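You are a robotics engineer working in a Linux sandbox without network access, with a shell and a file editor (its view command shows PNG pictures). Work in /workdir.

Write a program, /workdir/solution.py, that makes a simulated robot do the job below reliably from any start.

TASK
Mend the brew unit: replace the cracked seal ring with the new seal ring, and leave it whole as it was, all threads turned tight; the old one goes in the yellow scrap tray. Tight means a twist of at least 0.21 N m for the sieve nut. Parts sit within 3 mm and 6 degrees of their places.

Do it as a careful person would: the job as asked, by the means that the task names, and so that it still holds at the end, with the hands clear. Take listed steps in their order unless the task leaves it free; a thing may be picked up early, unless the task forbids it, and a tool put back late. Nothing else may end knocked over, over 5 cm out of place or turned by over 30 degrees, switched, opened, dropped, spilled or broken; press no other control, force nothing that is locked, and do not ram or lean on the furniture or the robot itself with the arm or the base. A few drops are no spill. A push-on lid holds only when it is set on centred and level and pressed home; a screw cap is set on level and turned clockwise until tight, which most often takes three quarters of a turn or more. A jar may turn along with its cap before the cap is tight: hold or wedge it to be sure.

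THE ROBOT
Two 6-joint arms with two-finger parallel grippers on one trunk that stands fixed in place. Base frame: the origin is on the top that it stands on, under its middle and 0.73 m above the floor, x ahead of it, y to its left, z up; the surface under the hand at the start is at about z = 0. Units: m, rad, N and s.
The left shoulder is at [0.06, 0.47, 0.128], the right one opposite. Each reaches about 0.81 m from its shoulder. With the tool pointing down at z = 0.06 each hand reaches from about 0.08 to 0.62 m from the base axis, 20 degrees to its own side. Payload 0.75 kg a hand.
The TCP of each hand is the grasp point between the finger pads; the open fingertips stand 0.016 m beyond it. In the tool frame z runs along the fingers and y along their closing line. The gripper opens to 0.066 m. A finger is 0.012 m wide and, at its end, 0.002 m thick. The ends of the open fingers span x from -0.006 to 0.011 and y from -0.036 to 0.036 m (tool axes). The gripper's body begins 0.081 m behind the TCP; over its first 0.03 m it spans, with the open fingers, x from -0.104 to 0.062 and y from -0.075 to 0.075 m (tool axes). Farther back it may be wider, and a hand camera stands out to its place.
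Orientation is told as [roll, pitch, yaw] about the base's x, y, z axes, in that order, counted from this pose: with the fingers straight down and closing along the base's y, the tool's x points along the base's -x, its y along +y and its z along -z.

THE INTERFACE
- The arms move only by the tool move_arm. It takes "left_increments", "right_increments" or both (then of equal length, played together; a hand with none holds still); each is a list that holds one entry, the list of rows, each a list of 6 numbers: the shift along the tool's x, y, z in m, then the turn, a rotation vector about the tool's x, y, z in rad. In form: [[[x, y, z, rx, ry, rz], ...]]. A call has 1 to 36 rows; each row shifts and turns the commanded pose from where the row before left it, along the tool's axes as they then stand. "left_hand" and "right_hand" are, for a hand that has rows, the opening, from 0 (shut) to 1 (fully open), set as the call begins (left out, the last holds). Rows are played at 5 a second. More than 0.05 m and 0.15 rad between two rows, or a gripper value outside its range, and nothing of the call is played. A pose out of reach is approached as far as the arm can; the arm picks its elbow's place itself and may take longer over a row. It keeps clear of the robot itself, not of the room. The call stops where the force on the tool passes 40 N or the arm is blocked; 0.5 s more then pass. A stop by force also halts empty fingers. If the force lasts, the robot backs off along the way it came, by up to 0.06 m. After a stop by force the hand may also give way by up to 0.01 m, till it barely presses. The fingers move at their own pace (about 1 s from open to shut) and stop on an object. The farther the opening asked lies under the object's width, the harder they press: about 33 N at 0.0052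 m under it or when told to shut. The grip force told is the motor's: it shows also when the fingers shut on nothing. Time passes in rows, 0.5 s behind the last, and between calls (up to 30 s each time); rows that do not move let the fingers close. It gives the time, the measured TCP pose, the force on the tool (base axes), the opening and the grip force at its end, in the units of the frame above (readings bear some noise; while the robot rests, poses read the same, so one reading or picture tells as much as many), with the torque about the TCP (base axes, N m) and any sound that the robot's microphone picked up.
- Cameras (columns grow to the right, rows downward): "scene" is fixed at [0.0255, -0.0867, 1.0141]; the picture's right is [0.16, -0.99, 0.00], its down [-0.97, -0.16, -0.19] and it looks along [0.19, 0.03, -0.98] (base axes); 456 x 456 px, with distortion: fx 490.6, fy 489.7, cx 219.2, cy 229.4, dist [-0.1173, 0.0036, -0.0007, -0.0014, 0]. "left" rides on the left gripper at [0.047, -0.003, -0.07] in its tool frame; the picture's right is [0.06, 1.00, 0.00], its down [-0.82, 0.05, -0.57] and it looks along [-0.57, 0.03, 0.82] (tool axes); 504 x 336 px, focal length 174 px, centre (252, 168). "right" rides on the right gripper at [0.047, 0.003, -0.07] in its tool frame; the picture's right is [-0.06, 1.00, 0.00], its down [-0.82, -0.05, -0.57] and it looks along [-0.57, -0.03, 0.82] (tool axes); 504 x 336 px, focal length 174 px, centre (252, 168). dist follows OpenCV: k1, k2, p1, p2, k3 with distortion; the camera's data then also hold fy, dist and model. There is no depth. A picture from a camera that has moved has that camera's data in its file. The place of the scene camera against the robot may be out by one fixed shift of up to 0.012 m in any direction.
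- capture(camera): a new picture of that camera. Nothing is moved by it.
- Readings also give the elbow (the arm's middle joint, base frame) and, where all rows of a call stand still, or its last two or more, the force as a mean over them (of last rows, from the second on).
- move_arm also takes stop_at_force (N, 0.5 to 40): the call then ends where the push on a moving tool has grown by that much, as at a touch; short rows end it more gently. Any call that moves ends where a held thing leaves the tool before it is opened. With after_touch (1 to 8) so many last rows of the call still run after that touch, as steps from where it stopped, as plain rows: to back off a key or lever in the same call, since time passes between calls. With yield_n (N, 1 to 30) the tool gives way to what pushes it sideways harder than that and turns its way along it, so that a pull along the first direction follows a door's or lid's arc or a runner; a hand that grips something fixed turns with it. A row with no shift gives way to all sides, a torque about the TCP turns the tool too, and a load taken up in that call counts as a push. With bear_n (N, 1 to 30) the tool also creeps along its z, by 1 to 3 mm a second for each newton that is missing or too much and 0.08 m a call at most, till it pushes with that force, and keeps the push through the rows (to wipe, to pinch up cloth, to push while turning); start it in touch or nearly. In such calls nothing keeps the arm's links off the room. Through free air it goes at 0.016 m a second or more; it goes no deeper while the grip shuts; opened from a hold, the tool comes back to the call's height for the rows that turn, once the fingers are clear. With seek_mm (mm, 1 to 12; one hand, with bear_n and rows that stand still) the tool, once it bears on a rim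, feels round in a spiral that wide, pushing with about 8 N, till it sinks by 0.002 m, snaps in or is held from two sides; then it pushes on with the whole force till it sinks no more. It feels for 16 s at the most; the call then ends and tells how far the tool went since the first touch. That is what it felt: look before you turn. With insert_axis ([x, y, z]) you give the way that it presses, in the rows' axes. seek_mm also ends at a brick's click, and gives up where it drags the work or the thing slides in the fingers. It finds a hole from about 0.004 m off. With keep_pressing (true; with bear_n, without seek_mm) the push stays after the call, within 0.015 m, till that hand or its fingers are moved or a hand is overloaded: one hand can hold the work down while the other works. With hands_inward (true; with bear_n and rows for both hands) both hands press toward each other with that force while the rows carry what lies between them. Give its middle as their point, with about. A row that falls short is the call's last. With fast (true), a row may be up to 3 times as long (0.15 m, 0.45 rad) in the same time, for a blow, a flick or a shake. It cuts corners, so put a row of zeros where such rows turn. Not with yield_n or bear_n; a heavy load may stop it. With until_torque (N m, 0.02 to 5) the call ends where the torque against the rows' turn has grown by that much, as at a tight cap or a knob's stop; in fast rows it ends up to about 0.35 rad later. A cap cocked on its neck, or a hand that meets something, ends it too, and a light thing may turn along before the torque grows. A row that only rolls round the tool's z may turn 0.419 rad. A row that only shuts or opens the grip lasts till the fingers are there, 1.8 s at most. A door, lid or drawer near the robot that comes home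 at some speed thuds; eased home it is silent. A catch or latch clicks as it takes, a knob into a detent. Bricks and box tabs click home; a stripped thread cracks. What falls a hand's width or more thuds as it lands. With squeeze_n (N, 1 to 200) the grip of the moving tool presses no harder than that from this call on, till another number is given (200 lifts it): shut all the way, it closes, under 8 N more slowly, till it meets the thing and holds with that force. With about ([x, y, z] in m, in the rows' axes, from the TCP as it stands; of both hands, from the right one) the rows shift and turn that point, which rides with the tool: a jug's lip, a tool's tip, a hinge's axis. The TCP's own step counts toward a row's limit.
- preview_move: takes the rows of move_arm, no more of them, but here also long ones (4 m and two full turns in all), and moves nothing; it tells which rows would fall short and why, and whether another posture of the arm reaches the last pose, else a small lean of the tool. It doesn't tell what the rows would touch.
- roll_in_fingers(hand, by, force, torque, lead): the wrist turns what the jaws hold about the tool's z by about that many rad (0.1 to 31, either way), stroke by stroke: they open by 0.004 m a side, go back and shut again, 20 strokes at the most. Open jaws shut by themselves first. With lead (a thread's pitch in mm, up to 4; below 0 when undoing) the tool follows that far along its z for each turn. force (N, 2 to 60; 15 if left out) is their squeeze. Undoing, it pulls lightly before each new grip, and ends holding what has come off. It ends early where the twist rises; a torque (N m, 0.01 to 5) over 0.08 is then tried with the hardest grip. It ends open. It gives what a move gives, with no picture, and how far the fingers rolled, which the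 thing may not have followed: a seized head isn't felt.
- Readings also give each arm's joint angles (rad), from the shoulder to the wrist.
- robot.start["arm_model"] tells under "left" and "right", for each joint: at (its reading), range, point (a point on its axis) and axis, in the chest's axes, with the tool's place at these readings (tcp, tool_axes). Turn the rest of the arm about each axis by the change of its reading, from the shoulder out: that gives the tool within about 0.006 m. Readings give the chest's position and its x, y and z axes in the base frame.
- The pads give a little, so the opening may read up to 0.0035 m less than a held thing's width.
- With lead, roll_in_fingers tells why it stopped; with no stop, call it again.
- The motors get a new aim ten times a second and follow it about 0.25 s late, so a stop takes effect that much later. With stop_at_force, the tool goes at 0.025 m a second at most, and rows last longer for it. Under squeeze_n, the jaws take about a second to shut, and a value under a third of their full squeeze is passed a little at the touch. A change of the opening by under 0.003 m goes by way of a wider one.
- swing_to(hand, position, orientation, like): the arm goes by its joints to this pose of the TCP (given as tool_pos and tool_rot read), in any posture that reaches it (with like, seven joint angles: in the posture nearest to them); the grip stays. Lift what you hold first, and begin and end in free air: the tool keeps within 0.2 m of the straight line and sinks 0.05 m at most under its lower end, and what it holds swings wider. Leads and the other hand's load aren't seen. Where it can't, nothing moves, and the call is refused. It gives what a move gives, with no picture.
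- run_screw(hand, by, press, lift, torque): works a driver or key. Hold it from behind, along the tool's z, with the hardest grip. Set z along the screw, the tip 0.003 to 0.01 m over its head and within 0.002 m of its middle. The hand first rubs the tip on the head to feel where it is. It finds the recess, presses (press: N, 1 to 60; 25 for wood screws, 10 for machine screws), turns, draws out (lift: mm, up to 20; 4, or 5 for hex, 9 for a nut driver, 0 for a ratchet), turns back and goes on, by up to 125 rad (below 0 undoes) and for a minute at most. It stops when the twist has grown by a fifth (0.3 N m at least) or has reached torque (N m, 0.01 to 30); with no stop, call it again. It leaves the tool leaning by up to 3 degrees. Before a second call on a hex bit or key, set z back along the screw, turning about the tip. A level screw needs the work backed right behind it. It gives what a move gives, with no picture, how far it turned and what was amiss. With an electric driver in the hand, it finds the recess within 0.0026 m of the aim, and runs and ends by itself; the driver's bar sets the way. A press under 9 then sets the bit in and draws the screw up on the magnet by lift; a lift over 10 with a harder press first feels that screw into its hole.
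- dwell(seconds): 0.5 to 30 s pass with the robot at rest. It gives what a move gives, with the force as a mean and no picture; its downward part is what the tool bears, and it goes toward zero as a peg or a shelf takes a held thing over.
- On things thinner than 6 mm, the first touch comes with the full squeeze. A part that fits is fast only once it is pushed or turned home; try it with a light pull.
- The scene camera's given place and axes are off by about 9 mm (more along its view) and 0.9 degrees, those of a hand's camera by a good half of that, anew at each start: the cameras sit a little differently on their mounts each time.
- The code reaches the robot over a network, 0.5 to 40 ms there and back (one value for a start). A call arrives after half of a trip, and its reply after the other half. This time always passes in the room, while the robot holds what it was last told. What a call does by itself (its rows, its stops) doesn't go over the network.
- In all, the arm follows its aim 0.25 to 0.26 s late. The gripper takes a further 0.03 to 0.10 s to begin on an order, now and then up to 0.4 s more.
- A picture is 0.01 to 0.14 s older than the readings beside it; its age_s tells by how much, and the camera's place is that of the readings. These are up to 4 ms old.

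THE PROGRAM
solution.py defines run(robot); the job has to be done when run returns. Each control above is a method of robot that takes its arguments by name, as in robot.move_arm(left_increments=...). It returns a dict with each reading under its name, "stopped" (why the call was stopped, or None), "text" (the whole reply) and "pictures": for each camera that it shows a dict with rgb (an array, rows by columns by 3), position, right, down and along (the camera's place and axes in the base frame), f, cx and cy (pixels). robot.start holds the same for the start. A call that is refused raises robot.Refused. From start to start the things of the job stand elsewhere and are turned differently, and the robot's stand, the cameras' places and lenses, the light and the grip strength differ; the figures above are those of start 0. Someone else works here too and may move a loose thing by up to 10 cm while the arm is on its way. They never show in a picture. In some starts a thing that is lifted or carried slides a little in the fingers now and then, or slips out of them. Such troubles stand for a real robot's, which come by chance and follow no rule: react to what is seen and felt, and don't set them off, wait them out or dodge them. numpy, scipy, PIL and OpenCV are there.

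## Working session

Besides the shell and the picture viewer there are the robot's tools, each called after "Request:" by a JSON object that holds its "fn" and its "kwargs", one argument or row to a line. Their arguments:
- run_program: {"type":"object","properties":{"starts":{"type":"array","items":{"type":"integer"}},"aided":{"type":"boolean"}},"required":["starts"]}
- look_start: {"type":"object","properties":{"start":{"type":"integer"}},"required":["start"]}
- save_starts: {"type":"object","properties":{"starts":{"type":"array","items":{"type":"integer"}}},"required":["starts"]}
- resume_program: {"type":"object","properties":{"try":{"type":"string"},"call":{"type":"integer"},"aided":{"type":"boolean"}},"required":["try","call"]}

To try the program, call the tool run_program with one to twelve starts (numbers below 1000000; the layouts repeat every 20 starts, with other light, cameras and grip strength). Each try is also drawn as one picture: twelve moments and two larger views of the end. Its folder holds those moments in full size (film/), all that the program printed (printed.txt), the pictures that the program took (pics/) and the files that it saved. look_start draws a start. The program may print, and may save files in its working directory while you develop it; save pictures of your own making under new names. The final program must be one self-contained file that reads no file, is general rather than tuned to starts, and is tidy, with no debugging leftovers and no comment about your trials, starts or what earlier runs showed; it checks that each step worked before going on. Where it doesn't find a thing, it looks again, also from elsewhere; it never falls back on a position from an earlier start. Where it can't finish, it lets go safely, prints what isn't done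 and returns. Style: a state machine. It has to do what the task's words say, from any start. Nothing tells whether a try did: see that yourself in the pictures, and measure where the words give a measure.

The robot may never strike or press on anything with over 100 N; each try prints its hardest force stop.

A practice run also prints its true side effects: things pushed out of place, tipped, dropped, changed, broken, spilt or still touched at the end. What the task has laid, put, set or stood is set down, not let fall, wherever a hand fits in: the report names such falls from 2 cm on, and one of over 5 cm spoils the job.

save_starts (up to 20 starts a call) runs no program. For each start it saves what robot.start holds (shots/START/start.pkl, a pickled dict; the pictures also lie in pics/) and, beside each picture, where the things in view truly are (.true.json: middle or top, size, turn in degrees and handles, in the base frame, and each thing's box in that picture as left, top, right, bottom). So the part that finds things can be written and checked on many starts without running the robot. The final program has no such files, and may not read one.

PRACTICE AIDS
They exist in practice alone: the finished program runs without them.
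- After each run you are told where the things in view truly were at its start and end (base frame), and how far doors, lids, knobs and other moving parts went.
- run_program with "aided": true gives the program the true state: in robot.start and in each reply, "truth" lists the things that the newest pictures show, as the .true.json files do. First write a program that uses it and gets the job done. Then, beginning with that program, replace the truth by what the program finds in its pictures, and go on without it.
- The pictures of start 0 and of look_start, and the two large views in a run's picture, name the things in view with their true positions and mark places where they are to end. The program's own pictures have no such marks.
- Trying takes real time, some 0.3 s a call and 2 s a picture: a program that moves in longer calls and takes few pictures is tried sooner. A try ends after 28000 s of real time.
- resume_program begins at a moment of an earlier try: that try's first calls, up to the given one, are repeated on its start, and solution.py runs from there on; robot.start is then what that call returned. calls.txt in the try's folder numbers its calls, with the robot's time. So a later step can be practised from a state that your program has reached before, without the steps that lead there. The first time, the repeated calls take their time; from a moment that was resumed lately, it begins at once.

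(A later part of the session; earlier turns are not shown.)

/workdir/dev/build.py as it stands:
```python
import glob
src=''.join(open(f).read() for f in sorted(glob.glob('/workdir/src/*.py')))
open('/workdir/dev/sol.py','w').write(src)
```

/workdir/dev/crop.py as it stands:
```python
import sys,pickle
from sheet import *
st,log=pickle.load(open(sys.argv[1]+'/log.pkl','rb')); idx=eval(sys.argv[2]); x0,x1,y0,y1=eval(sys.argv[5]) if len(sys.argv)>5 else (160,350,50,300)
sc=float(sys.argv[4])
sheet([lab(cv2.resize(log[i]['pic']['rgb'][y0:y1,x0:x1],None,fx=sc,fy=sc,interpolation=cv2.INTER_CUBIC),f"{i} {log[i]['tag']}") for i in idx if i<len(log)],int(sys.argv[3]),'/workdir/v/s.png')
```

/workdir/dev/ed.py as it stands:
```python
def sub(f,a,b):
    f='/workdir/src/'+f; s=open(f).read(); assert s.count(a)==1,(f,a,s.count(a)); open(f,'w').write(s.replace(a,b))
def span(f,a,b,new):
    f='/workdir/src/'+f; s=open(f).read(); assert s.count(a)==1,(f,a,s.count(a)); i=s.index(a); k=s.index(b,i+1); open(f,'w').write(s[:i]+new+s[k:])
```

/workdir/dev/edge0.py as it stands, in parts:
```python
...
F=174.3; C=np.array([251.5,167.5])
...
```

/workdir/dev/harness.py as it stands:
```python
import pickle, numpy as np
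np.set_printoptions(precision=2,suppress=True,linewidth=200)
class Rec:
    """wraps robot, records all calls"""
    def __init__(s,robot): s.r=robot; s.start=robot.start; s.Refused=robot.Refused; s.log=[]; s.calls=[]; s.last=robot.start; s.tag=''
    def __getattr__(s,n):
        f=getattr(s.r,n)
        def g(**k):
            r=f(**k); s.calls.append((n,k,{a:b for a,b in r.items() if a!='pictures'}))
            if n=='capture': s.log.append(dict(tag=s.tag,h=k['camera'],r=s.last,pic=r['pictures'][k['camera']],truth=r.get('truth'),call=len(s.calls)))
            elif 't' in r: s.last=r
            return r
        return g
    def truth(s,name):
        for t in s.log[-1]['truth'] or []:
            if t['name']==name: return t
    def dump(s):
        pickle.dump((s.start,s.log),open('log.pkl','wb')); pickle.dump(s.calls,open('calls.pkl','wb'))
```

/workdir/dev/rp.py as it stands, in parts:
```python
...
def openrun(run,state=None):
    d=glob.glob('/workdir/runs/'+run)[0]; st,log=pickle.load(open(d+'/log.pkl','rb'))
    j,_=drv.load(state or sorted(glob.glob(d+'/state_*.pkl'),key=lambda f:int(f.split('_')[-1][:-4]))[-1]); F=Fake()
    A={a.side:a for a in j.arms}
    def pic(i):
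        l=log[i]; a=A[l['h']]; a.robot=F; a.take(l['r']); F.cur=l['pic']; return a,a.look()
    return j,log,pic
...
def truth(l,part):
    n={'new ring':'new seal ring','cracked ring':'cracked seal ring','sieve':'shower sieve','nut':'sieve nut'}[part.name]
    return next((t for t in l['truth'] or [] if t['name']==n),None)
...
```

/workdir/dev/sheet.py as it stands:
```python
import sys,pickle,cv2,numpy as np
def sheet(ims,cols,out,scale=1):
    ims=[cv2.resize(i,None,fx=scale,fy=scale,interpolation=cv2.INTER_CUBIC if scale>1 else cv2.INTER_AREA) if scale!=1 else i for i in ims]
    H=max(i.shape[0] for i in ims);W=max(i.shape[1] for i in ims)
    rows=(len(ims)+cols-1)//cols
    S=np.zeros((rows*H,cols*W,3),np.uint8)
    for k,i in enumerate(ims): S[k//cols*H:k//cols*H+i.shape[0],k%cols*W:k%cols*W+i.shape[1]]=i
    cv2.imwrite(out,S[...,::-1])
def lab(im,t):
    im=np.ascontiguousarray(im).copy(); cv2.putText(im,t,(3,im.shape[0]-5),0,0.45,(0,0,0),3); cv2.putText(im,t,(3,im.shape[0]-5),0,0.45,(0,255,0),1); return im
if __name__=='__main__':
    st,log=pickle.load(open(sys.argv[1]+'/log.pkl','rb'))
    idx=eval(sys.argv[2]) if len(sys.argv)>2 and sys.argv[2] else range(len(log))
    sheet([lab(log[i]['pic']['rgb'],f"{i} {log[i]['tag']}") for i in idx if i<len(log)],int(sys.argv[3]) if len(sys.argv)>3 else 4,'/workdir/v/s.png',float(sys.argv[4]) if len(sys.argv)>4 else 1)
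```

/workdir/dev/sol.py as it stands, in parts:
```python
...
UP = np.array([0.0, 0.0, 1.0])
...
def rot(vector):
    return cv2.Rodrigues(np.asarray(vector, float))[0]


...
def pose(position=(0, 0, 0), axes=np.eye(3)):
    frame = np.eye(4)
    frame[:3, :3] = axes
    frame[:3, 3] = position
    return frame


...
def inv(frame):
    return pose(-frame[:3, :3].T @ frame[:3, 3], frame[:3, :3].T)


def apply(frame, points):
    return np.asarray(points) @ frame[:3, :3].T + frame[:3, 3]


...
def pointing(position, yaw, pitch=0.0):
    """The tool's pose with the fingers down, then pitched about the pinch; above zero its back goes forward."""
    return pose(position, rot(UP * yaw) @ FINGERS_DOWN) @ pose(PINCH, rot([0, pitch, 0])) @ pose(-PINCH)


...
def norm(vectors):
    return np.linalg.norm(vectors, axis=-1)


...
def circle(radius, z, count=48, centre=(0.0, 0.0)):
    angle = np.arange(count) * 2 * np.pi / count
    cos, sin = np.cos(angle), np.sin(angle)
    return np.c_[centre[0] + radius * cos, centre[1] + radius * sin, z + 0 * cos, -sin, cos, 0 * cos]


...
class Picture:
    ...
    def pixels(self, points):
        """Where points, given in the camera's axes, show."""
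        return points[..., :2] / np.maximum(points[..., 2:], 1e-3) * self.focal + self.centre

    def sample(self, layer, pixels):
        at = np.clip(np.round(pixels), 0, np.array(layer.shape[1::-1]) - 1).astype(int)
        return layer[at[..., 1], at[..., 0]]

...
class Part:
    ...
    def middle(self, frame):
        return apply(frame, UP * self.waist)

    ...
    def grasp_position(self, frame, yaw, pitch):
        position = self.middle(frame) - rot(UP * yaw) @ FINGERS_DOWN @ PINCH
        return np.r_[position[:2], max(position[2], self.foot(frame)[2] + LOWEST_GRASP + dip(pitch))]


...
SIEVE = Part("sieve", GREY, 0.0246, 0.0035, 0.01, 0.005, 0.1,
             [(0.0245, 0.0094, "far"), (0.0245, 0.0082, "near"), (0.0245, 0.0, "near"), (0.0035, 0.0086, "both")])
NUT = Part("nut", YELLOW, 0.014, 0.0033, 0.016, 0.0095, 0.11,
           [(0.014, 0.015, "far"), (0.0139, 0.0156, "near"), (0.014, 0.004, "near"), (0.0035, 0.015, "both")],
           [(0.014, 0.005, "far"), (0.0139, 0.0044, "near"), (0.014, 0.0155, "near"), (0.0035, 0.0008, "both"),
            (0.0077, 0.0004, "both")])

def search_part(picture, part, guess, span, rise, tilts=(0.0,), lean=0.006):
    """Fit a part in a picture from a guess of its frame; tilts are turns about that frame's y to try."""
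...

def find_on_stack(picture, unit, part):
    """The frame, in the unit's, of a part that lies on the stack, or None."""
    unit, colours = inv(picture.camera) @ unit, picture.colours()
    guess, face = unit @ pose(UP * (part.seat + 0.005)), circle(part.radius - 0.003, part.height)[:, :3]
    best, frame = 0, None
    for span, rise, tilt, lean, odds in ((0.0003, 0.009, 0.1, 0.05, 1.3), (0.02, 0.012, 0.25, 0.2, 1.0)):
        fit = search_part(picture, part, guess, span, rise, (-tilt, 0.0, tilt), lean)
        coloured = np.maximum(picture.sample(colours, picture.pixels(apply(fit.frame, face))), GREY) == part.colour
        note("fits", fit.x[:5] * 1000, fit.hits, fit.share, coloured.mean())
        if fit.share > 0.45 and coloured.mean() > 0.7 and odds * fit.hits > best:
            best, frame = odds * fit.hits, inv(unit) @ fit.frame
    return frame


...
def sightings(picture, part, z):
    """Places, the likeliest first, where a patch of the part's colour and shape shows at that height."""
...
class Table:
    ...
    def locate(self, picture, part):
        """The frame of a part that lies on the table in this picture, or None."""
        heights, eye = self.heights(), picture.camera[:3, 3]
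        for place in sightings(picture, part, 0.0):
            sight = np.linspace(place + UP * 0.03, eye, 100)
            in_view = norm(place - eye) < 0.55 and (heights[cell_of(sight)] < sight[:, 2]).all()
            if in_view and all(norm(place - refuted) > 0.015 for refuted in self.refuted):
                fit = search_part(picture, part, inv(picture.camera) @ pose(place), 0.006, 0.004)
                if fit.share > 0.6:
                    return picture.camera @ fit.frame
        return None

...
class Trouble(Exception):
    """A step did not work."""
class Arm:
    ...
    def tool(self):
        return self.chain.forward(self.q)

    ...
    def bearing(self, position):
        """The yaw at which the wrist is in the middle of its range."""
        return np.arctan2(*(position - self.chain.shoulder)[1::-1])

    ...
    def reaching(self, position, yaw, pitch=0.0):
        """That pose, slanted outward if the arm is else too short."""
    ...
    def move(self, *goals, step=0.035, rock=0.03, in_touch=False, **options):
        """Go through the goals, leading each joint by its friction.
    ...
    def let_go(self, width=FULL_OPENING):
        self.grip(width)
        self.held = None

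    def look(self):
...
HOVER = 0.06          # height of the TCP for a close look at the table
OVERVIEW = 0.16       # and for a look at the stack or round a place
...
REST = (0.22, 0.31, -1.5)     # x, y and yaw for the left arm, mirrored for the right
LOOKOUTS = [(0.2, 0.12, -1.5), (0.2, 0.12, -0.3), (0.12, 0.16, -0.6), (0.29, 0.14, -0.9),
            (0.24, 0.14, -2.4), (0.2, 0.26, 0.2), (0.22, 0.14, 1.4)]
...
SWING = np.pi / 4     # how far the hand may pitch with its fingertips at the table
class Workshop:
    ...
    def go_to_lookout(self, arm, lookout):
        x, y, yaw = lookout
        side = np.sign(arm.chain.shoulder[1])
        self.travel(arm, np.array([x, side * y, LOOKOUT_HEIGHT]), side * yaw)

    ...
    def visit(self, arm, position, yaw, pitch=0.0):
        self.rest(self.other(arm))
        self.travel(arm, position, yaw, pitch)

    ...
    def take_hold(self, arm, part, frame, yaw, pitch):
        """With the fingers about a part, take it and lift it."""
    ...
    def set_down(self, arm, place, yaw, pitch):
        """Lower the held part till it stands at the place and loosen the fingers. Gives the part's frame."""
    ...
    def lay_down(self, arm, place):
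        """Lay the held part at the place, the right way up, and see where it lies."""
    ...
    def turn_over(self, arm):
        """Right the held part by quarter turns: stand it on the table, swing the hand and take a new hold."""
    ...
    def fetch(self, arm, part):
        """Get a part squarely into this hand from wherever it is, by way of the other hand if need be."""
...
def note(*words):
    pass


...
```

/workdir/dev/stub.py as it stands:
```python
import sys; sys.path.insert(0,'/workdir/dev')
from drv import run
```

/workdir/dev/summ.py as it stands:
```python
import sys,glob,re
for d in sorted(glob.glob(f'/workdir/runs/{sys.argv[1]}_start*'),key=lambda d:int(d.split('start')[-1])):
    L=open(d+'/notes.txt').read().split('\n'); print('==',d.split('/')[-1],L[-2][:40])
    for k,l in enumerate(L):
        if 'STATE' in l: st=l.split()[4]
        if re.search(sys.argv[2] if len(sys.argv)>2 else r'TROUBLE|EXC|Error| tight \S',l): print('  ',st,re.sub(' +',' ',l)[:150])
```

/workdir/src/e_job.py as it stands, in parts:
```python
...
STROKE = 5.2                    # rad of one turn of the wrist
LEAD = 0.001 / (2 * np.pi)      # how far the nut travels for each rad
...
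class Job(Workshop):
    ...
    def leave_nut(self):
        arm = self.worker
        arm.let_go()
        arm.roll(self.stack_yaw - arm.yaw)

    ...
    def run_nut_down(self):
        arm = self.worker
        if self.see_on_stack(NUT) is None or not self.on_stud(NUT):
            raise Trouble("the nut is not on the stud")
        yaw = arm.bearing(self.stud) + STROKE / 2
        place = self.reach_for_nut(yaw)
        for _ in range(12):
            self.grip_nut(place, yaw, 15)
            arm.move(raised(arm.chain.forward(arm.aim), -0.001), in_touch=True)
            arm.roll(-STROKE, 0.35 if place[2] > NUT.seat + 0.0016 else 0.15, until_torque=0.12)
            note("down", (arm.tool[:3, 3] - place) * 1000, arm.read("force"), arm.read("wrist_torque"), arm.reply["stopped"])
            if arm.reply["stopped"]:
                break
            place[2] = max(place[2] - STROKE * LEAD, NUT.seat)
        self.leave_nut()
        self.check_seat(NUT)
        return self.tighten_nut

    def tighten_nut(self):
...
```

View /workdir/v/s.png

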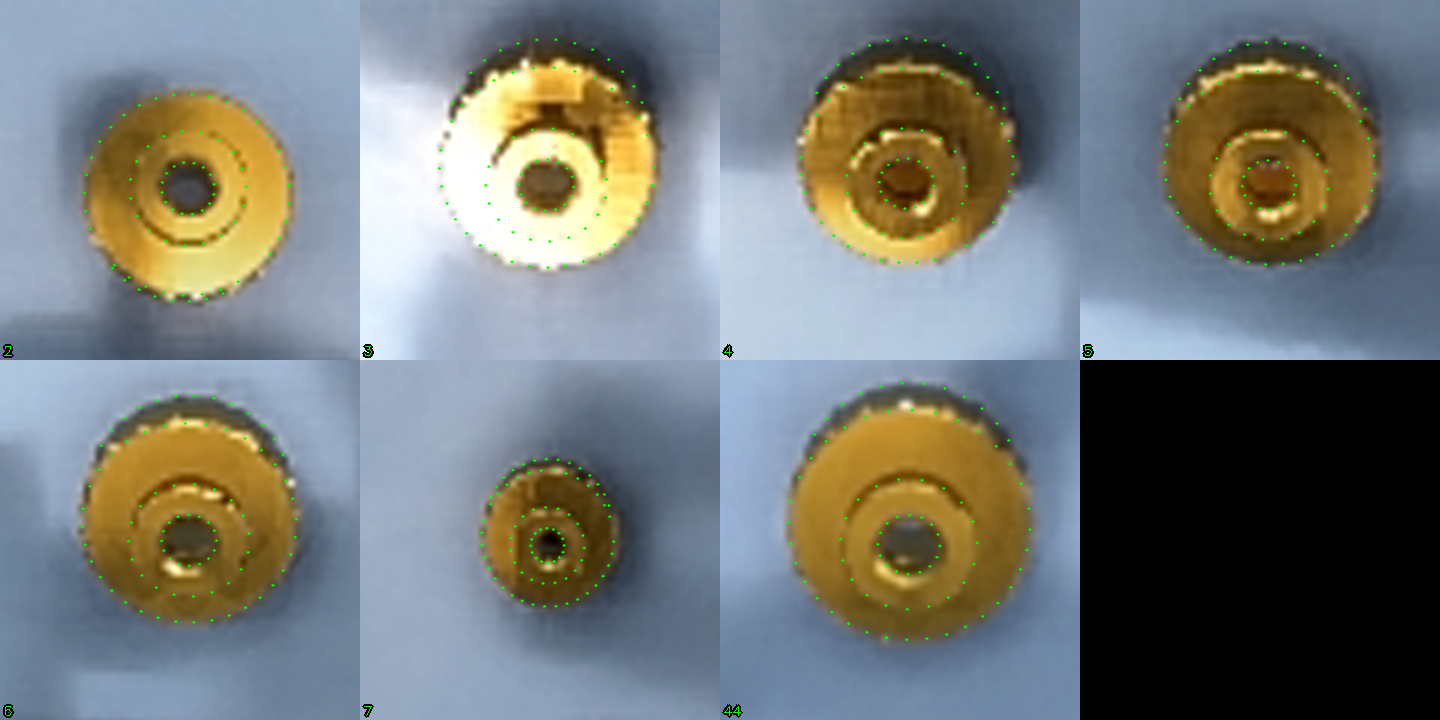

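```bash
cd /workdir/dev && python3 - <<'E'
from ed import *
sub('c_things.py','''def find_on_stack(''','''def search_lying(picture, part, place):
    """Fit a part that lies at a place. From close by it shows which way up it is."""
    guess = inv(picture.camera) @ pose(place)
    fit = search_part(picture, part, guess, 0.006, 0.004)
    if part.rims_below and norm(guess[:3, 3]) < 0.27:
        over = search_part(picture, part, guess @ pose(UP * part.height, rot([np.pi, 0, 0])), 0.006, 0.004)
        if over.hits > 1.08 * fit.hits:
            fit = over
    return fit


def find_on_stack(''')
sub('c_things.py','fit = search_part(picture, part, inv(picture.camera) @ pose(place), 0.006, 0.004)\n                if','fit = search_lying(picture, part, place)\n                if')
E
python3 build.py
cat > ../solution.py <<'E'
import sys; sys.path.insert(0,'/workdir/dev')
import drv
from sol import *
def fn(j,R,note):
    arm=j.worker
    def looks(part,tag):
        R.tag=tag; c=j.lost_at.copy(); b=arm.bearing(c)
        for z,y in ((HOVER,-2.4),(HOVER,-1.5),(HOVER,-.7),(HOVER,0),(HOVER,.8),(HOVER,1.7),(OVERVIEW,0)):
            j.visit(arm,c+UP*z,b+y); arm.look()
        for l in LOOKOUTS[5:6]+[REST]: j.go_to_lookout(arm,l); arm.look()
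        note('LOOKS',tag,c*1000); print(tag,R.truth({'nut':'sieve nut','sieve':'shower sieve'}[part.name]))
    part=SIEVE
    j.fetch(arm,part)
    arm.hold=arm.hold@pose(UP*part.height,rot([0,np.pi,0]))
    j.turn_over(arm); j.lay_down(arm,np.array([.25,.36,0])); looks(part,'flipped '+part.name)
    j.table.parts[part]=pose(j.lost_at)
    j.fetch(arm,NUT); part=NUT
    spot=np.array([.09,.24,0]); yaw=-2.42
    j.visit(arm,spot+UP*HOVER,yaw,0); frame=j.set_down(arm,spot,yaw,0); arm.let_go(.04)
    arm.move(*(pointing(part.grasp_position(frame, yaw, pitch) + UP * 0.002, yaw, pitch) for pitch in np.linspace(0, -SWING, 18)))
    j.take_hold(arm,part,frame,yaw,-SWING)
    j.visit(arm,spot+UP*HOVER,yaw,SWING); frame=j.set_down(arm,spot,yaw,SWING); arm.let_go()
    arm.move(arm.reaching(spot+UP*HOVER,yaw,SWING),step=.015,in_touch=True)
    looks(NUT,'edge nut')
    j.table.parts.pop(SIEVE,None)
    note('STATE','park_nut')
def run(robot): drv.run(robot,resume='/workdir/runs/031_start9/state_92.pkl',fn=fn)
E
```

```text
(no output)
```

Request:
{"fn": "resume_program", "kwargs": {
  "try": "runs/031_start9",
  "call": 92,
  "aided": true
}}

```text
start 9: the program ran to its end; ended at 385 s after 96 calls; force stops 0; side effects: none; picture: runs/033_start9/film.png
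truly, at the start (base frame, m): new seal ring middle [0.123, -0.057, 0.004], turned 64.0 degrees; shower sieve middle [0.21, 0.14, 0.105], turned -90.0 degrees; sieve nut middle [0.21, 0.14, 0.118], turned -90.0 degrees; cracked seal ring middle [0.21, 0.14, 0.096], turned -90.0 degrees; yellow scrap tray top [0.324, -0.118, 0.004], turned -5.0 degrees; leaflet middle [0.447, 0.175, 0.133], turned -90.0 degrees; scrap tray middle [0.324, -0.118, 0.013], turned -5.0 degrees; notepad middle [0.47, 0.57, 0.004], turned -83.0 degrees
truly, at the end (base frame, m): 
flipped sieve None
edge nut None
```

```bash
cd /workdir/dev && cut -c1-170 ../runs/033_start9/notes.txt; python3 crop.py ../runs/033_start9 "[0,1,3,5,13,14,15,16,17,18]" 5 3 "200,305,90,200"
```

```text
c0 p-1 t186 pick sieve left [203.9 296.6   0. ] [-0.  0.  1.] 0.93 0.0 0.04 
c4 p0 t192 grasp sieve [ 0.9 -0.3 -0.3] | new(123, -57, 4, 0) sieve(199, 296, 5, 0) nut(142, 265, 8, 0) old(210, 140, 96, 0) tray(324, -118, 13, 0)
c6 p0 t196 turn sieve [ 85. 250.   0.] -2.56 3.14 -0.0 
c10 p0 t209 set [ -0.8   0.3  -0.6   5.5   3.  -10.3] [-0.4, -0.6, 1.6] 
c14 p0 t217 grasp sieve [-0.1 -0.2  0.7] 
c16 p0 t220 turn sieve [ 85. 250.   0.] -2.56 2.35 0.78 
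c19 p0 t228 set [-0.3 -0.6  0.2 -4.1 -2.5  1.8] [-0.6, -1.0, 1.8] 
c24 p0 t238 grasp sieve [-0.4  0.3 -0.2] 
c26 p0 t241 lay sieve [250. 360.   0.] 1.48 0.69 0.01 
c29 p1 t252 held sieve [-1.3 -0.1 -0.2] 54 0.81 [ -3.2  -0.   -0.3   3.8 494.9] 58 | sieve(244, 353, 50, 175)
c31 p1 t255 set [ 1.4  0.1 -0.1 -0.7 -2.8  2. ] [0.0, 0.2, 3.2] 
c54 p11 t300 LOOKS flipped sieve [250. 360.   0.] 
c54 p11 t300 pick nut left [146.4 264.    0. ] [ 0. -0.  1.] -3.77 0.0 0.04 
c60 p12 t313 grasp nut [-0.4  0.5  0.2] 
c65 p12 t324 set [-0.8 -0.3  0.1 -2.1 -0.9  4.1] [0.5, -2.8, 2.8] 
c70 p12 t334 grasp nut [-0.5  0.5 -0. ] 
c75 p12 t344 set [-0.3 -0.2  0.3 -2.5  6.3 -2.5] [-0.3, -1.5, 2.2] 
c96 p21 t385 LOOKS edge nut [ 90. 240.   0.] 
c96 p21 t385 STATE park_nut 
c96 p21 t385 END 
```

View /workdir/v/s.png

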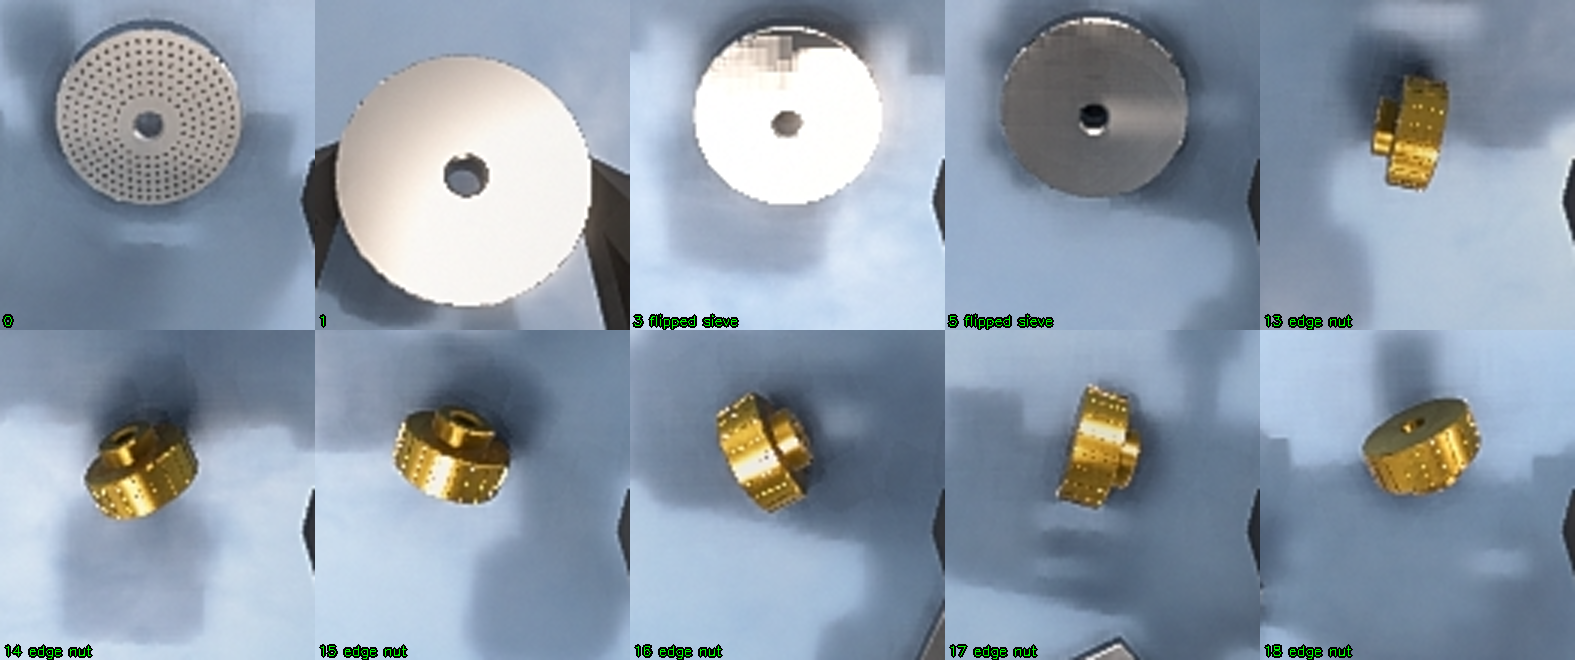

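```bash
cd /workdir/dev && python3 - <<'E'
from ed import *
span('c_things.py','def search_lying(','def find_on_stack(','''def perforated(picture, frame):
    """Whether the sieve, its frame given in the camera's axes, shows the face with the holes."""
    face = np.vstack([circle(radius, SIEVE.height) for radius in np.linspace(0.011, 0.02, 8)])[:, :3]
    slopes = norm(picture.sample(picture.slopes(0.5), picture.pixels(apply(frame, face))).mean(1))
    note("holes", np.median(slopes))
    return np.median(slopes) > 2.5


def search_lying(picture, part, place):
    """Fit a part that lies at a place, flat or on its side. From close by it shows which way up it is."""
    guess, over = inv(picture.camera) @ pose(place), pose(UP * part.height, rot([np.pi, 0, 0]))
    close = norm(guess[:3, 3]) < 0.18
    fit = search_part(picture, part, guess, 0.006, 0.004)
    if close and part is SIEVE and not perforated(picture, fit.frame):
        fit.frame = fit.frame @ over
    if close and part is NUT:
        flipped = search_part(picture, part, guess @ over, 0.006, 0.004)
        fit = flipped if flipped.hits > 1.08 * fit.hits else fit
    if part is NUT and fit.share < 0.72:
        on_side = pose(UP * part.radius, rot([np.pi / 2, 0, 0])) @ pose(-UP * part.waist)
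        fits = [search_part(picture, part, guess @ pose(axes=rot(UP * yaw)) @ on_side, 0.004, 0.006, (-0.26, 0, 0.26))
                for yaw in np.arange(8) * np.pi / 4]
        standing = max(fits, key=lambda fit: fit.share)
        note("side", fit.share, standing.share)
        fit = standing if standing.share > fit.share + 0.1 else fit
    return fit


''')
sub('c_things.py','''[(0.014, 0.005, "far"), (0.0139, 0.0044, "near"), (0.014, 0.0155, "near"), (0.0035, 0.0008, "both"),
            (0.0077, 0.0004, "both")]''','''[(0.014, 0.0066, "far"), (0.0139, 0.006, "near"), (0.014, 0.016, "near"), (0.0035, 0.001, "both"),
            (0.0073, 0.0006, "both")]''')
E
python3 build.py
cat > t5.py <<'E'
from rp import *
import sol,time
sol.note=lambda *w: print('   ',*[round(float(x),2) if not isinstance(x,str) else x for x in w],end='')
j,log,pic=openrun('033_start9')
for part,idx,c in ((SIEVE,range(2,12),[.25,.36,0]),(NUT,range(13,22),[.09,.24,0])):
  for i in idx:
    a,p=pic(i); pl=[s for s in sightings(p,part,0.0) if norm(s-c)<0.03]
    if not pl: print(i,'not sighted',a.tool[2,3]); continue
    t=time.time(); f=search_lying(p,part,pl[0]); F=p.camera@f.frame
    print('',i,part.name,round(a.tool[2,3],2),part.middle(F)*1000,(F[:3,2]*100).round(),round(f.share,2),round(time.time()-t,1))
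print('upright sieves')
for run in [d.split('/')[-1] for d in sorted(glob.glob('/workdir/runs/03[01]_start*'))]:
    j,log,pic=openrun(run)
    for i,l in enumerate(log):
        t=truth(l,SIEVE)
        if not t or t['centre'][2]>0.007: continue
        a,p=pic(i)
        if a.tool[2,3]>0.1 or norm((a.tool[:3,3]-t['centre'])[:2])>0.04: continue
        pl=[s for s in sightings(p,SIEVE,0.0) if norm((s-t['centre'])[:2])<0.03]
        if pl: search_lying(p,SIEVE,pl[0])
E
python3 t5.py; echo; python3 t4.py | awk '{print $3,$NF,$(NF-2)}' | tr '\n' ';'
```

```text
    holes 0.27 2 sieve 0.06 [250.3 360.3   4.2] [  -0.    0. -100.] 0.97 0.0
    holes 0.11 3 sieve 0.06 [249.1 360.1   4.8] [  -0.   -0. -100.] 0.84 0.0
    holes 1.44 4 sieve 0.06 [249.3 359.8   4.4] [  -0.   -0. -100.] 0.81 0.0
    holes 0.84 5 sieve 0.06 [249.9 359.9   4.9] [   0.   -0. -100.] 0.85 0.0
    holes 0.87 6 sieve 0.06 [250.1 359.9   4.3] [   0.   -0. -100.] 0.88 0.0
    holes 0.83 7 sieve 0.06 [250.2 360.8   4.5] [  -0.   -0. -100.] 0.96 0.0
    holes 0.87 8 sieve 0.06 [250.  361.    4.2] [   0.   -0. -100.] 0.98 0.0
 9 sieve 0.16 [250.7 359.9   1.4] [ -0.   0. 100.] 0.92 0.0
 10 sieve 0.29 [250.5 362.5  -0.5] [ -0.   0. 100.] 0.82 0.0
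 11 sieve 0.29 [250.9 359.9   2.1] [ -0.   0. 100.] 1.0 0.0
    side 0.49 0.83 13 nut 0.06 [ 85.1 241.8   9.2] [75. 66. -0.] 0.83 0.3
    side 0.41 0.65 14 nut 0.06 [ 86.7 242.1  11.8] [-78. -62.   0.] 0.65 0.3
    side 0.52 0.69 15 nut 0.06 [ 86.2 240.6  10.7] [-80. -60.   0.] 0.69 0.3
    side 0.47 0.74 16 nut 0.06 [ 86.7 238.3   7.4] [75. 66.  0.] 0.74 0.3
    side 0.55 0.76 17 nut 0.06 [ 88.8 240.8   4. ] [-71. -70.  -0.] 0.76 0.3
    side 0.58 0.82 18 nut 0.06 [ 87.9 241.6  10.6] [-76. -65.   0.] 0.82 0.3
    side 0.59 0.75 19 nut 0.16 [ 87.4 242.4  12.1] [-77. -63.   0.] 0.75 0.3
20 not sighted 0.29002559788923676
    side 0.55 0.81 21 nut 0.29 [ 91.6 239.    9.9] [ 63. -78.   0.] 0.81 0.3
upright sieves
    holes 6.82    holes 7.05    holes 7.59    holes 7.51    holes 18.6    holes 15.48    holes 3.15    holes 3.12    holes 11.5    holes 8.3    holes 7.9    holes 12.69    holes 11.12    holes 11.99    holes 15.61    holes 14.25    holes 10.14    holes 7.55    holes 7.0
0 0.75 0.5;180 1.31 0.74;180 1.54 0.87;180 1.7 0.89;180 1.41 0.84;180 1.64 0.86;180 1.26 0.73;0 0.89 0.6;0 0.79 0.52;0 0.83 0.56;0 0.77 0.54;0 0.89 0.58;0 0.74 0.53;0 0.73 0.5;0 0.75 0.48;0 0.73 0.53;0 0.85 0.64;0 0.77 0.51;0 0.82 0.52;180 1.67 0.88;0 0.79 0.54;0 0.71 0.52;0 0.85 0.58;0 0.84 0.53;0 0.91 0.64;
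```

```bash
cd /workdir/dev && cat > t6.py <<'E'
from rp import *
ims=[]
def meas(p,pl,tag):
    f=search_part(p,SIEVE,inv(p.camera)@pose(pl),.006,.004)
    face = np.vstack([circle(radius, SIEVE.height) for radius in np.linspace(0.011, 0.02, 8)])[:, :3]; px=p.pixels(apply(f.frame,face))
    g=cv2.GaussianBlur(p.rgb.min(2).astype(np.float32),(0,0),.5)
    bh=p.sample(cv2.morphologyEx(g,cv2.MORPH_BLACKHAT,np.ones((4,4),np.uint8)[:3,:3]),px)
    bh5=p.sample(cv2.morphologyEx(g,cv2.MORPH_BLACKHAT,np.ones((5,5),np.uint8)),px)
    s=np.median(norm(p.sample(p.slopes(.5),px).mean(1)))
    print(tag,round(float(s),1),np.percentile(bh,[75,85]),np.percentile(bh5,[75,85]))
    if tag=='up' and s<7:
        c=p.pixels(f.frame[:3,3]).astype(int); ims.append(p.rgb[c[1]-40:c[1]+45,c[0]-40:c[0]+40])
j,log,pic=openrun('033_start9')
for i in range(2,9):
    a,p=pic(i); meas(p,[s for s in sightings(p,SIEVE,0.0) if norm(s-[.25,.36,0])<0.03][0],'flip')
for run in [d.split('/')[-1] for d in sorted(glob.glob('/workdir/runs/03[01]_start*'))]:
    j,log,pic=openrun(run)
    for i,l in enumerate(log):
        t=truth(l,SIEVE)
        if not t or t['centre'][2]>0.007: continue
        a,p=pic(i)
        if a.tool[2,3]>0.1 or norm((a.tool[:3,3]-t['centre'])[:2])>0.04: continue
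        pl=[s for s in sightings(p,SIEVE,0.0) if norm((s-t['centre'])[:2])<0.03]
        if pl: meas(p,pl[0],'up')
sheet(ims,4,'/workdir/v/s.png',4)
E
python3 t6.py
```

```text
flip 0.3 [0.4 0.6] [0.6 0.8]
flip 0.1 [0.6 0.8] [0.9 1.3]
flip 1.4 [0.2 0.5] [0.6 1.2]
flip 0.8 [0.6 1.2] [1.3 2. ]
flip 0.9 [0.6 1. ] [1.4 2.1]
flip 0.8 [0.5 0.8] [0.9 1.3]
flip 0.9 [0.5 0.8] [1.  1.5]
up 6.8 [ 6.8 13.7] [ 8.  16.1]
up 7.1 [ 7. 12.] [ 7.9 13.8]
up 7.6 [11.7 19.4] [14.9 22.6]
up 7.5 [ 9.3 15.2] [11.4 18.6]
up 18.6 [13.7 21.1] [14.5 24. ]
up 15.5 [12.5 24.5] [13.8 24.7]
up 3.2 [4.8 6.7] [6.4 8.2]
up 3.1 [4.5 6.8] [6.5 9.1]
up 11.5 [13.4 24.6] [14.7 26.5]
up 8.3 [ 9.5 15. ] [11.8 16.9]
up 7.9 [ 7.7 12.9] [10.7 16.6]
up 12.7 [12.8 20.4] [13.7 21.9]
up 11.1 [15.9 23.4] [16.  24.1]
up 12.0 [13.4 25.5] [15.3 27.9]
up 15.6 [11.5 24.7] [14.4 25.9]
up 14.2 [14.3 30.8] [16.5 34.1]
up 10.1 [ 9.8 22.9] [10.7 24.5]
up 7.6 [ 9.  15.6] [ 9.7 17. ]
up 7.0 [10.2 15.9] [10.6 17.4]
```

View /workdir/v/s.png

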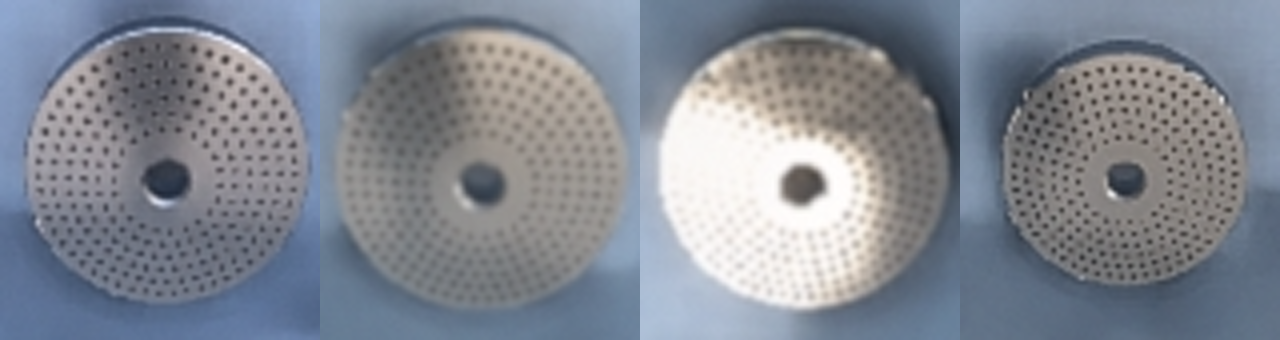

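```bash
cd /workdir/dev && python3 - <<'E'
from ed import *
span('c_things.py','    slopes = norm(picture.sample(picture.slopes(0.5)','def search_lying(','''    soft = cv2.GaussianBlur(picture.rgb.min(2).astype(np.float32), (0, 0), 0.5)
    specks = cv2.morphologyEx(soft, cv2.MORPH_BLACKHAT, np.ones((3, 3), np.uint8))
    return np.percentile(picture.sample(specks, picture.pixels(apply(frame, face))), 85) > 2.6


''')
sub('c_things.py','''        fit = standing if standing.share > fit.share + 0.1 else fit
''','''        if standing.share > fit.share + 0.1:
            fit, sight = standing, part.middle(standing.frame)
            fit.frame[:3, 3] += sight * ((part.radius - picture.camera[2, 3]) / (picture.camera[2, :3] @ sight) - 1)
''')
sub('e_job.py','''            place[2] = max(place[2] - STROKE * LEAD, NUT.seat)
        self.leave_nut()
''','''            place[2] = max(place[2] - STROKE * LEAD, NUT.seat)
        else:
            raise Trouble("the nut does not run down")
        self.leave_nut()
''')
E
python3 build.py; python3 t5.py | grep nut; cp stub.py ../solution.py
```

```text
    side 0.49 0.83 13 nut 0.06 [ 86.9 240.5  14. ] [75. 66. -0.] 0.83 0.3
    side 0.41 0.65 14 nut 0.06 [ 87.7 242.3  14. ] [-78. -62.   0.] 0.65 0.3
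    side 0.52 0.69 15 nut 0.06 [ 87.  241.8  14. ] [-80. -60.   0.] 0.69 0.3
    side 0.47 0.74 16 nut 0.06 [ 86.4 241.2  14. ] [75. 66.  0.] 0.74 0.3
    side 0.55 0.76 17 nut 0.06 [ 85.4 243.1  14. ] [-71. -70.  -0.] 0.76 0.3
    side 0.58 0.82 18 nut 0.06 [ 86.6 241.1  14. ] [-76. -65.   0.] 0.82 0.3
    side 0.59 0.75 19 nut 0.16 [ 87.4 242.8  14. ] [-77. -63.   0.] 0.75 0.2
    side 0.55 0.81 21 nut 0.29 [ 93.  240.5  14. ] [ 63. -78.   0.] 0.81 0.2
```

Request:
{"fn": "run_program", "kwargs": {
  "starts": [2,6,7,8,9],
  "aided": true
}}

```text
start 2: the program ran to its end; ended at 504 s after 271 calls; force stops 0; side effects: none; picture: runs/034_start2/film.png
truly, at the start (base frame, m): new seal ring middle [0.211, -0.063, 0.004], turned -75.0 degrees; shower sieve middle [0.31, 0.14, 0.105], turned -90.0 degrees; sieve nut middle [0.31, 0.14, 0.118], turned -90.0 degrees; cracked seal ring middle [0.31, 0.14, 0.096], turned -90.0 degrees; yellow scrap tray top [0.406, -0.112, 0.004], turned -101.0 degrees; scrap tray middle [0.406, -0.112, 0.013], turned -101.0 degrees; leaflet middle [0.614, 0.04, 0.133], turned -82.0 degrees
truly, at the end (base frame, m): new seal ring middle [0.31, 0.141, 0.096], turned -87.0 degrees; shower sieve middle [0.31, 0.14, 0.105], turned -80.0 degrees; sieve nut middle [0.31, 0.14, 0.118], turned -22.0 degrees; cracked seal ring middle [0.401, -0.113, 0.008], turned -102.0 degrees; yellow scrap tray top [0.406, -0.112, 0.004], turned -101.0 degrees; scrap tray middle [0.406, -0.112, 0.013], turned -101.0 degrees
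The brew unit is mended.

start 6: the program ran to its end; ended at 508 s after 287 calls; force stops 0; side effects: none; picture: runs/034_start6/film.png
truly, at the start (base frame, m): new seal ring middle [0.118, 0.15, 0.004], turned -132.0 degrees; shower sieve middle [0.21, 0.09, 0.105], turned -90.0 degrees; sieve nut middle [0.21, 0.09, 0.118], turned -90.0 degrees; cracked seal ring middle [0.21, 0.09, 0.096], turned -90.0 degrees; yellow scrap tray top [0.097, -0.171, 0.004], turned -53.0 degrees; leaflet middle [0.447, 0.122, 0.133], turned -74.0 degrees; scrap tray middle [0.097, -0.171, 0.013], turned -53.0 degrees; notepad middle [0.47, 0.52, 0.004], turned -83.0 degrees
truly, at the end (base frame, m): new seal ring middle [0.21, 0.09, 0.096], turned 78.0 degrees; shower sieve middle [0.21, 0.09, 0.105], turned -88.0 degrees; sieve nut middle [0.21, 0.09, 0.118], turned 15.0 degrees; cracked seal ring middle [0.098, -0.173, 0.008], turned -91.0 degrees; yellow scrap tray top [0.097, -0.171, 0.004], turned -53.0 degrees; scrap tray middle [0.097, -0.171, 0.013], turned -53.0 degrees; leaflet middle [0.447, 0.122, 0.133], turned -74.0 degrees; notepad middle [0.47, 0.52, 0.004], turned -83.0 degrees
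The brew unit is mended.

start 7: the program ran to its end; ended at 633 s after 337 calls; force stops 0; side effects: none; picture: runs/034_start7/film.png
truly, at the start (base frame, m): new seal ring middle [0.138, 0.153, 0.004], turned 7.0 degrees; shower sieve middle [0.26, 0.14, 0.105], turned -90.0 degrees; sieve nut middle [0.26, 0.14, 0.118], turned -90.0 degrees; cracked seal ring middle [0.26, 0.14, 0.096], turned -90.0 degrees; yellow scrap tray top [0.367, -0.182, 0.004], turned -62.0 degrees; leaflet middle [0.46, 0.184, 0.133], turned -96.0 degrees; scrap tray middle [0.367, -0.182, 0.013], turned -62.0 degrees
truly, at the end (base frame, m): new seal ring middle [0.26, 0.14, 0.096], turned -41.0 degrees; shower sieve middle [0.26, 0.14, 0.105], turned -91.0 degrees; sieve nut middle [0.26, 0.14, 0.118], turned 119.0 degrees; cracked seal ring middle [0.366, -0.184, 0.008], turned -73.0 degrees; yellow scrap tray top [0.367, -0.182, 0.004], turned -62.0 degrees; leaflet middle [0.46, 0.184, 0.133], turned -96.0 degrees; scrap tray middle [0.367, -0.182, 0.013], turned -62.0 degrees
park_nut: the nut is not in the hand
seat_new_ring: the new ring is not in the hand
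seat_new_ring: the new ring is nowhere to be seen
start_nut: there is no room for the fingers at the nut
The brew unit is mended.

start 8: the program ran to its end; ended at 472 s after 271 calls; force stops 0; side effects: none; picture: runs/034_start8/film.png
truly, at the start (base frame, m): new seal ring middle [0.16, -0.091, 0.004], turned -34.0 degrees; shower sieve middle [0.31, 0.14, 0.105], turned -90.0 degrees; sieve nut middle [0.31, 0.14, 0.118], turned -90.0 degrees; cracked seal ring middle [0.31, 0.14, 0.096], turned -90.0 degrees; yellow scrap tray top [0.398, -0.08, 0.004], turned -89.0 degrees; scrap tray middle [0.398, -0.08, 0.013], turned -89.0 degrees; leaflet middle [0.641, 0.208, 0.133], turned -87.0 degrees
truly, at the end (base frame, m): new seal ring middle [0.31, 0.14, 0.096], turned -30.0 degrees; shower sieve middle [0.31, 0.141, 0.105], turned -97.0 degrees; sieve nut middle [0.31, 0.14, 0.118], turned -23.0 degrees; cracked seal ring middle [0.399, -0.078, 0.008], turned -100.0 degrees; yellow scrap tray top [0.398, -0.08, 0.004], turned -89.0 degrees; scrap tray middle [0.398, -0.08, 0.013], turned -89.0 degrees
scrap_old_ring: the cracked ring is not in the hand
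The brew unit is mended.

start 9: the program ran to its end; ended at 1189 s after 540 calls; force stops 0; side effects: none; picture: runs/034_start9/film.png
truly, at the start (base frame, m): new seal ring middle [0.123, -0.057, 0.004], turned 64.0 degrees; shower sieve middle [0.21, 0.14, 0.105], turned -90.0 degrees; sieve nut middle [0.21, 0.14, 0.118], turned -90.0 degrees; cracked seal ring middle [0.21, 0.14, 0.096], turned -90.0 degrees; yellow scrap tray top [0.324, -0.118, 0.004], turned -5.0 degrees; leaflet middle [0.447, 0.175, 0.133], turned -90.0 degrees; scrap tray middle [0.324, -0.118, 0.013], turned -5.0 degrees; notepad middle [0.47, 0.57, 0.004], turned -83.0 degrees
truly, at the end (base frame, m): new seal ring middle [0.21, 0.14, 0.096], turned 56.0 degrees; shower sieve middle [0.202, 0.212, 0.01], turned -59.0 degrees; sieve nut middle [0.141, 0.264, 0.008], turned -169.0 degrees; cracked seal ring middle [0.326, -0.126, 0.008], turned -31.0 degrees; yellow scrap tray top [0.324, -0.118, 0.004], turned -5.0 degrees; leaflet middle [0.447, 0.175, 0.133], turned -90.0 degrees; scrap tray middle [0.324, -0.118, 0.013], turned -5.0 degrees
seat_sieve: the sieve is not in the hand
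seat_sieve: the sieve is nowhere to be seen
seat_sieve: the sieve is nowhere to be seen
seat_sieve: the sieve is nowhere to be seen
seat_sieve: the sieve is nowhere to be seen
seat_sieve: the sieve is nowhere to be seen
seat_sieve: the sieve is nowhere to be seen
seat_sieve: the sieve is nowhere to be seen
Not done: the sieve is not in the unit; the nut is not tightened
```

```bash
cd /workdir; python3 dev/summ.py 034
```

```text
== 034_start2 c271 p46 t503 END 
   tighten_nut c264 p43 t494 tight -0.03 [ 0. 28. 29. 31. 32. 40. 39.] 
== 034_start6 c287 p46 t508 END 
   tighten_nut c280 p43 t498 tight 0.03 [ 0. 26. 23. 26. 23. 20. 14. 20. 32. 39. 41.] 
== 034_start7 c337 p70 t632 END 
   park_nut c72 p10 t141 TROUBLE the nut is not in the hand 
   seat_new_ring c140 p22 t261 TROUBLE the new ring is not in the hand 
   seat_new_ring c187 p42 t368 TROUBLE the new ring is nowhere to be seen 
   start_nut c234 p55 t447 TROUBLE there is no room for the fingers at the nut 
   tighten_nut c330 p67 t623 tight 0.0 [ 0. 25. 31. 32. 35. 39.] 
== 034_start8 c271 p45 t472 END 
   scrap_old_ring c121 p20 t224 TROUBLE the cracked ring is not in the hand 
   tighten_nut c264 p42 t462 tight 0.03 [ 0. 28. 29. 27. 32. 35. 42.] 
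== 034_start9 c540 p188 t1189 END 
   seat_sieve c164 p30 t313 TROUBLE the sieve is not in the hand 
   seat_sieve c217 p53 t432 TROUBLE the sieve is nowhere to be seen 
   seat_sieve c271 p76 t558 TROUBLE the sieve is nowhere to be seen 
   seat_sieve c319 p96 t672 TROUBLE the sieve is nowhere to be seen 
   seat_sieve c373 p119 t799 TROUBLE the sieve is nowhere to be seen 
   seat_sieve c427 p142 t926 TROUBLE the sieve is nowhere to be seen 
   seat_sieve c481 p165 t1052 TROUBLE the sieve is nowhere to be seen 
   seat_sieve c535 p188 t1178 TROUBLE the sieve is nowhere to be seen 
```

```bash
cd /workdir/dev; grep -n -B6 -A8 "TROUBLE the sieve is not in the hand" ../runs/034_start9/notes.txt | cut -c1-190; echo; grep -n -B3 -A5 "TROUBLE" ../runs/034_start7/notes.txt | cut -c1-190; python3 sheet.py ../runs/034_start9 "[30,31,32,33,34,35]" 3
```

```text
57-c157 p29 t299 fits [-0.  -0.6 -5.1 -2.3 42.8] 74 0.7 1.0 
58-c157 p29 t299 fits [ 0.2 -0.9 -5.5  9.1 33.8] 76 0.72 1.0 
59-c157 p29 t299 stack new ring [-0.  -0.6 91.9 -2.3 42.8] 
60-c157 p29 t299 STATE seat_sieve 
61-c157 p29 t299 pick sieve left [205.3 296.    0. ] [0. 0. 1.] 0.83 0.0 0.03 
62-c161 p30 t306 grasp sieve [ 0.8 -0.1 -0.4] 
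63:c164 p30 t313 TROUBLE the sieve is not in the hand 
64-c164 p30 t313 STATE recover 
65-c168 p30 t318 STATE seat_sieve 
66-c170 p31 t321 unit [ 0.3 -0.2  0.1] 0.9 | sieve(202, 212, 10, 11)
67-c170 p31 t321 fits [  0.1  -0.5 -11.5   4.1 169.9] 52 0.55 0.33 
68-c170 p31 t321 fits [-6.6 -0.9 -6.5  8.3 69.4] 66 0.71 0.04 
69-c170 p31 t321 stack sieve None 
70-c178 p35 t336 pick sieve left [208.1 214.2   0. ] [-0. -0.  1.] -1.54 -0.3 0.01 
71-c217 p53 t432 TROUBLE the sieve is nowhere to be seen 

22-c69 p10 t137 pull 6.78 [3.2, -3.7, -5.2] 
23-c71 p10 t139 STATE park_nut 
24-c71 p10 t139 lay nut [190. 265.   0.] 1.6 0.0 0.04 
25:c72 p10 t141 TROUBLE the nut is not in the hand 
26-c72 p10 t141 STATE recover 
27-c76 p10 t146 STATE park_nut 
28-c78 p11 t152 side 0.53 0.67 | nut(354, 350, 8, 0)
29-c78 p11 t152 STATE park_sieve 
30-c80 p12 t154 unit [ 0.3 -0.  -0.2] 0.97 
--
46-c129 p21 t234 STATE seat_new_ring | old(366, -184, 8, 0)
47-c129 p21 t234 pick new ring left [143.4 153.9   0. ] [-0.  0.  1.] -3.21 0.0 0.03 
48-c137 p22 t251 grasp new ring [ 0.6 -0.4 -0.1] 
49:c140 p22 t261 TROUBLE the new ring is not in the hand 
50-c140 p22 t261 STATE recover 
51-c144 p22 t266 STATE seat_new_ring 
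52-c146 p23 t269 unit [-0.2 -0.6  0.6] 0.99 | new(198, 236, 12, 171)
53-c146 p23 t269 fits [ 0.1 -0.4 -1.  39.   5.9] 49 0.48 0.0 
54-c146 p23 t269 fits [   7.1    0.2   -9.7    8.1 -161.8] 58 0.56 0.0 
55-c146 p23 t269 stack new ring None 
56-c148 p24 t272 pick new ring left [203.4 238.8   0. ] [ 0. -0.  1.] 1.69 0.0 0.01 
57:c187 p42 t368 TROUBLE the new ring is nowhere to be seen 
58-c187 p42 t368 STATE recover 
59-c191 p42 t371 STATE seat_new_ring 
60-c194 p43 t384 unit [-0.1 -0.4  0.6] 0.99 
61-c194 p43 t384 fits [  0.1   0.   -5.8  67.3 155.6] 48 0.46 0.0 
62-c194 p43 t384 fits [   9.1    0.4  -12.8   36.7 -192.7] 66 0.63 0.0 
--
97-c234 p55 t447 stack sieve [ -0.   -0.4 100.  -12.   34.2] 
98-c234 p55 t447 STATE start_nut 
99-c234 p55 t447 pick nut left [367.1 352.3   0. ] [-0.3 -0.9  0. ] 1.24 0.0 -0.02 
100:c234 p55 t447 TROUBLE there is no room for the fingers at the nut 
101-c234 p55 t447 STATE recover 
102-c238 p55 t450 STATE start_nut 
103-c240 p56 t453 pick nut left [358.3 352.8   0. ] [ 0. -0.  1.] -2.97 0.1 0.01 
104-c244 p57 t465 grasp nut [ 0.6 -0.3  0.4] 
105-c246 p57 t468 lay nut [190. 265.   0.] 1.4 0.1 0.03 
```

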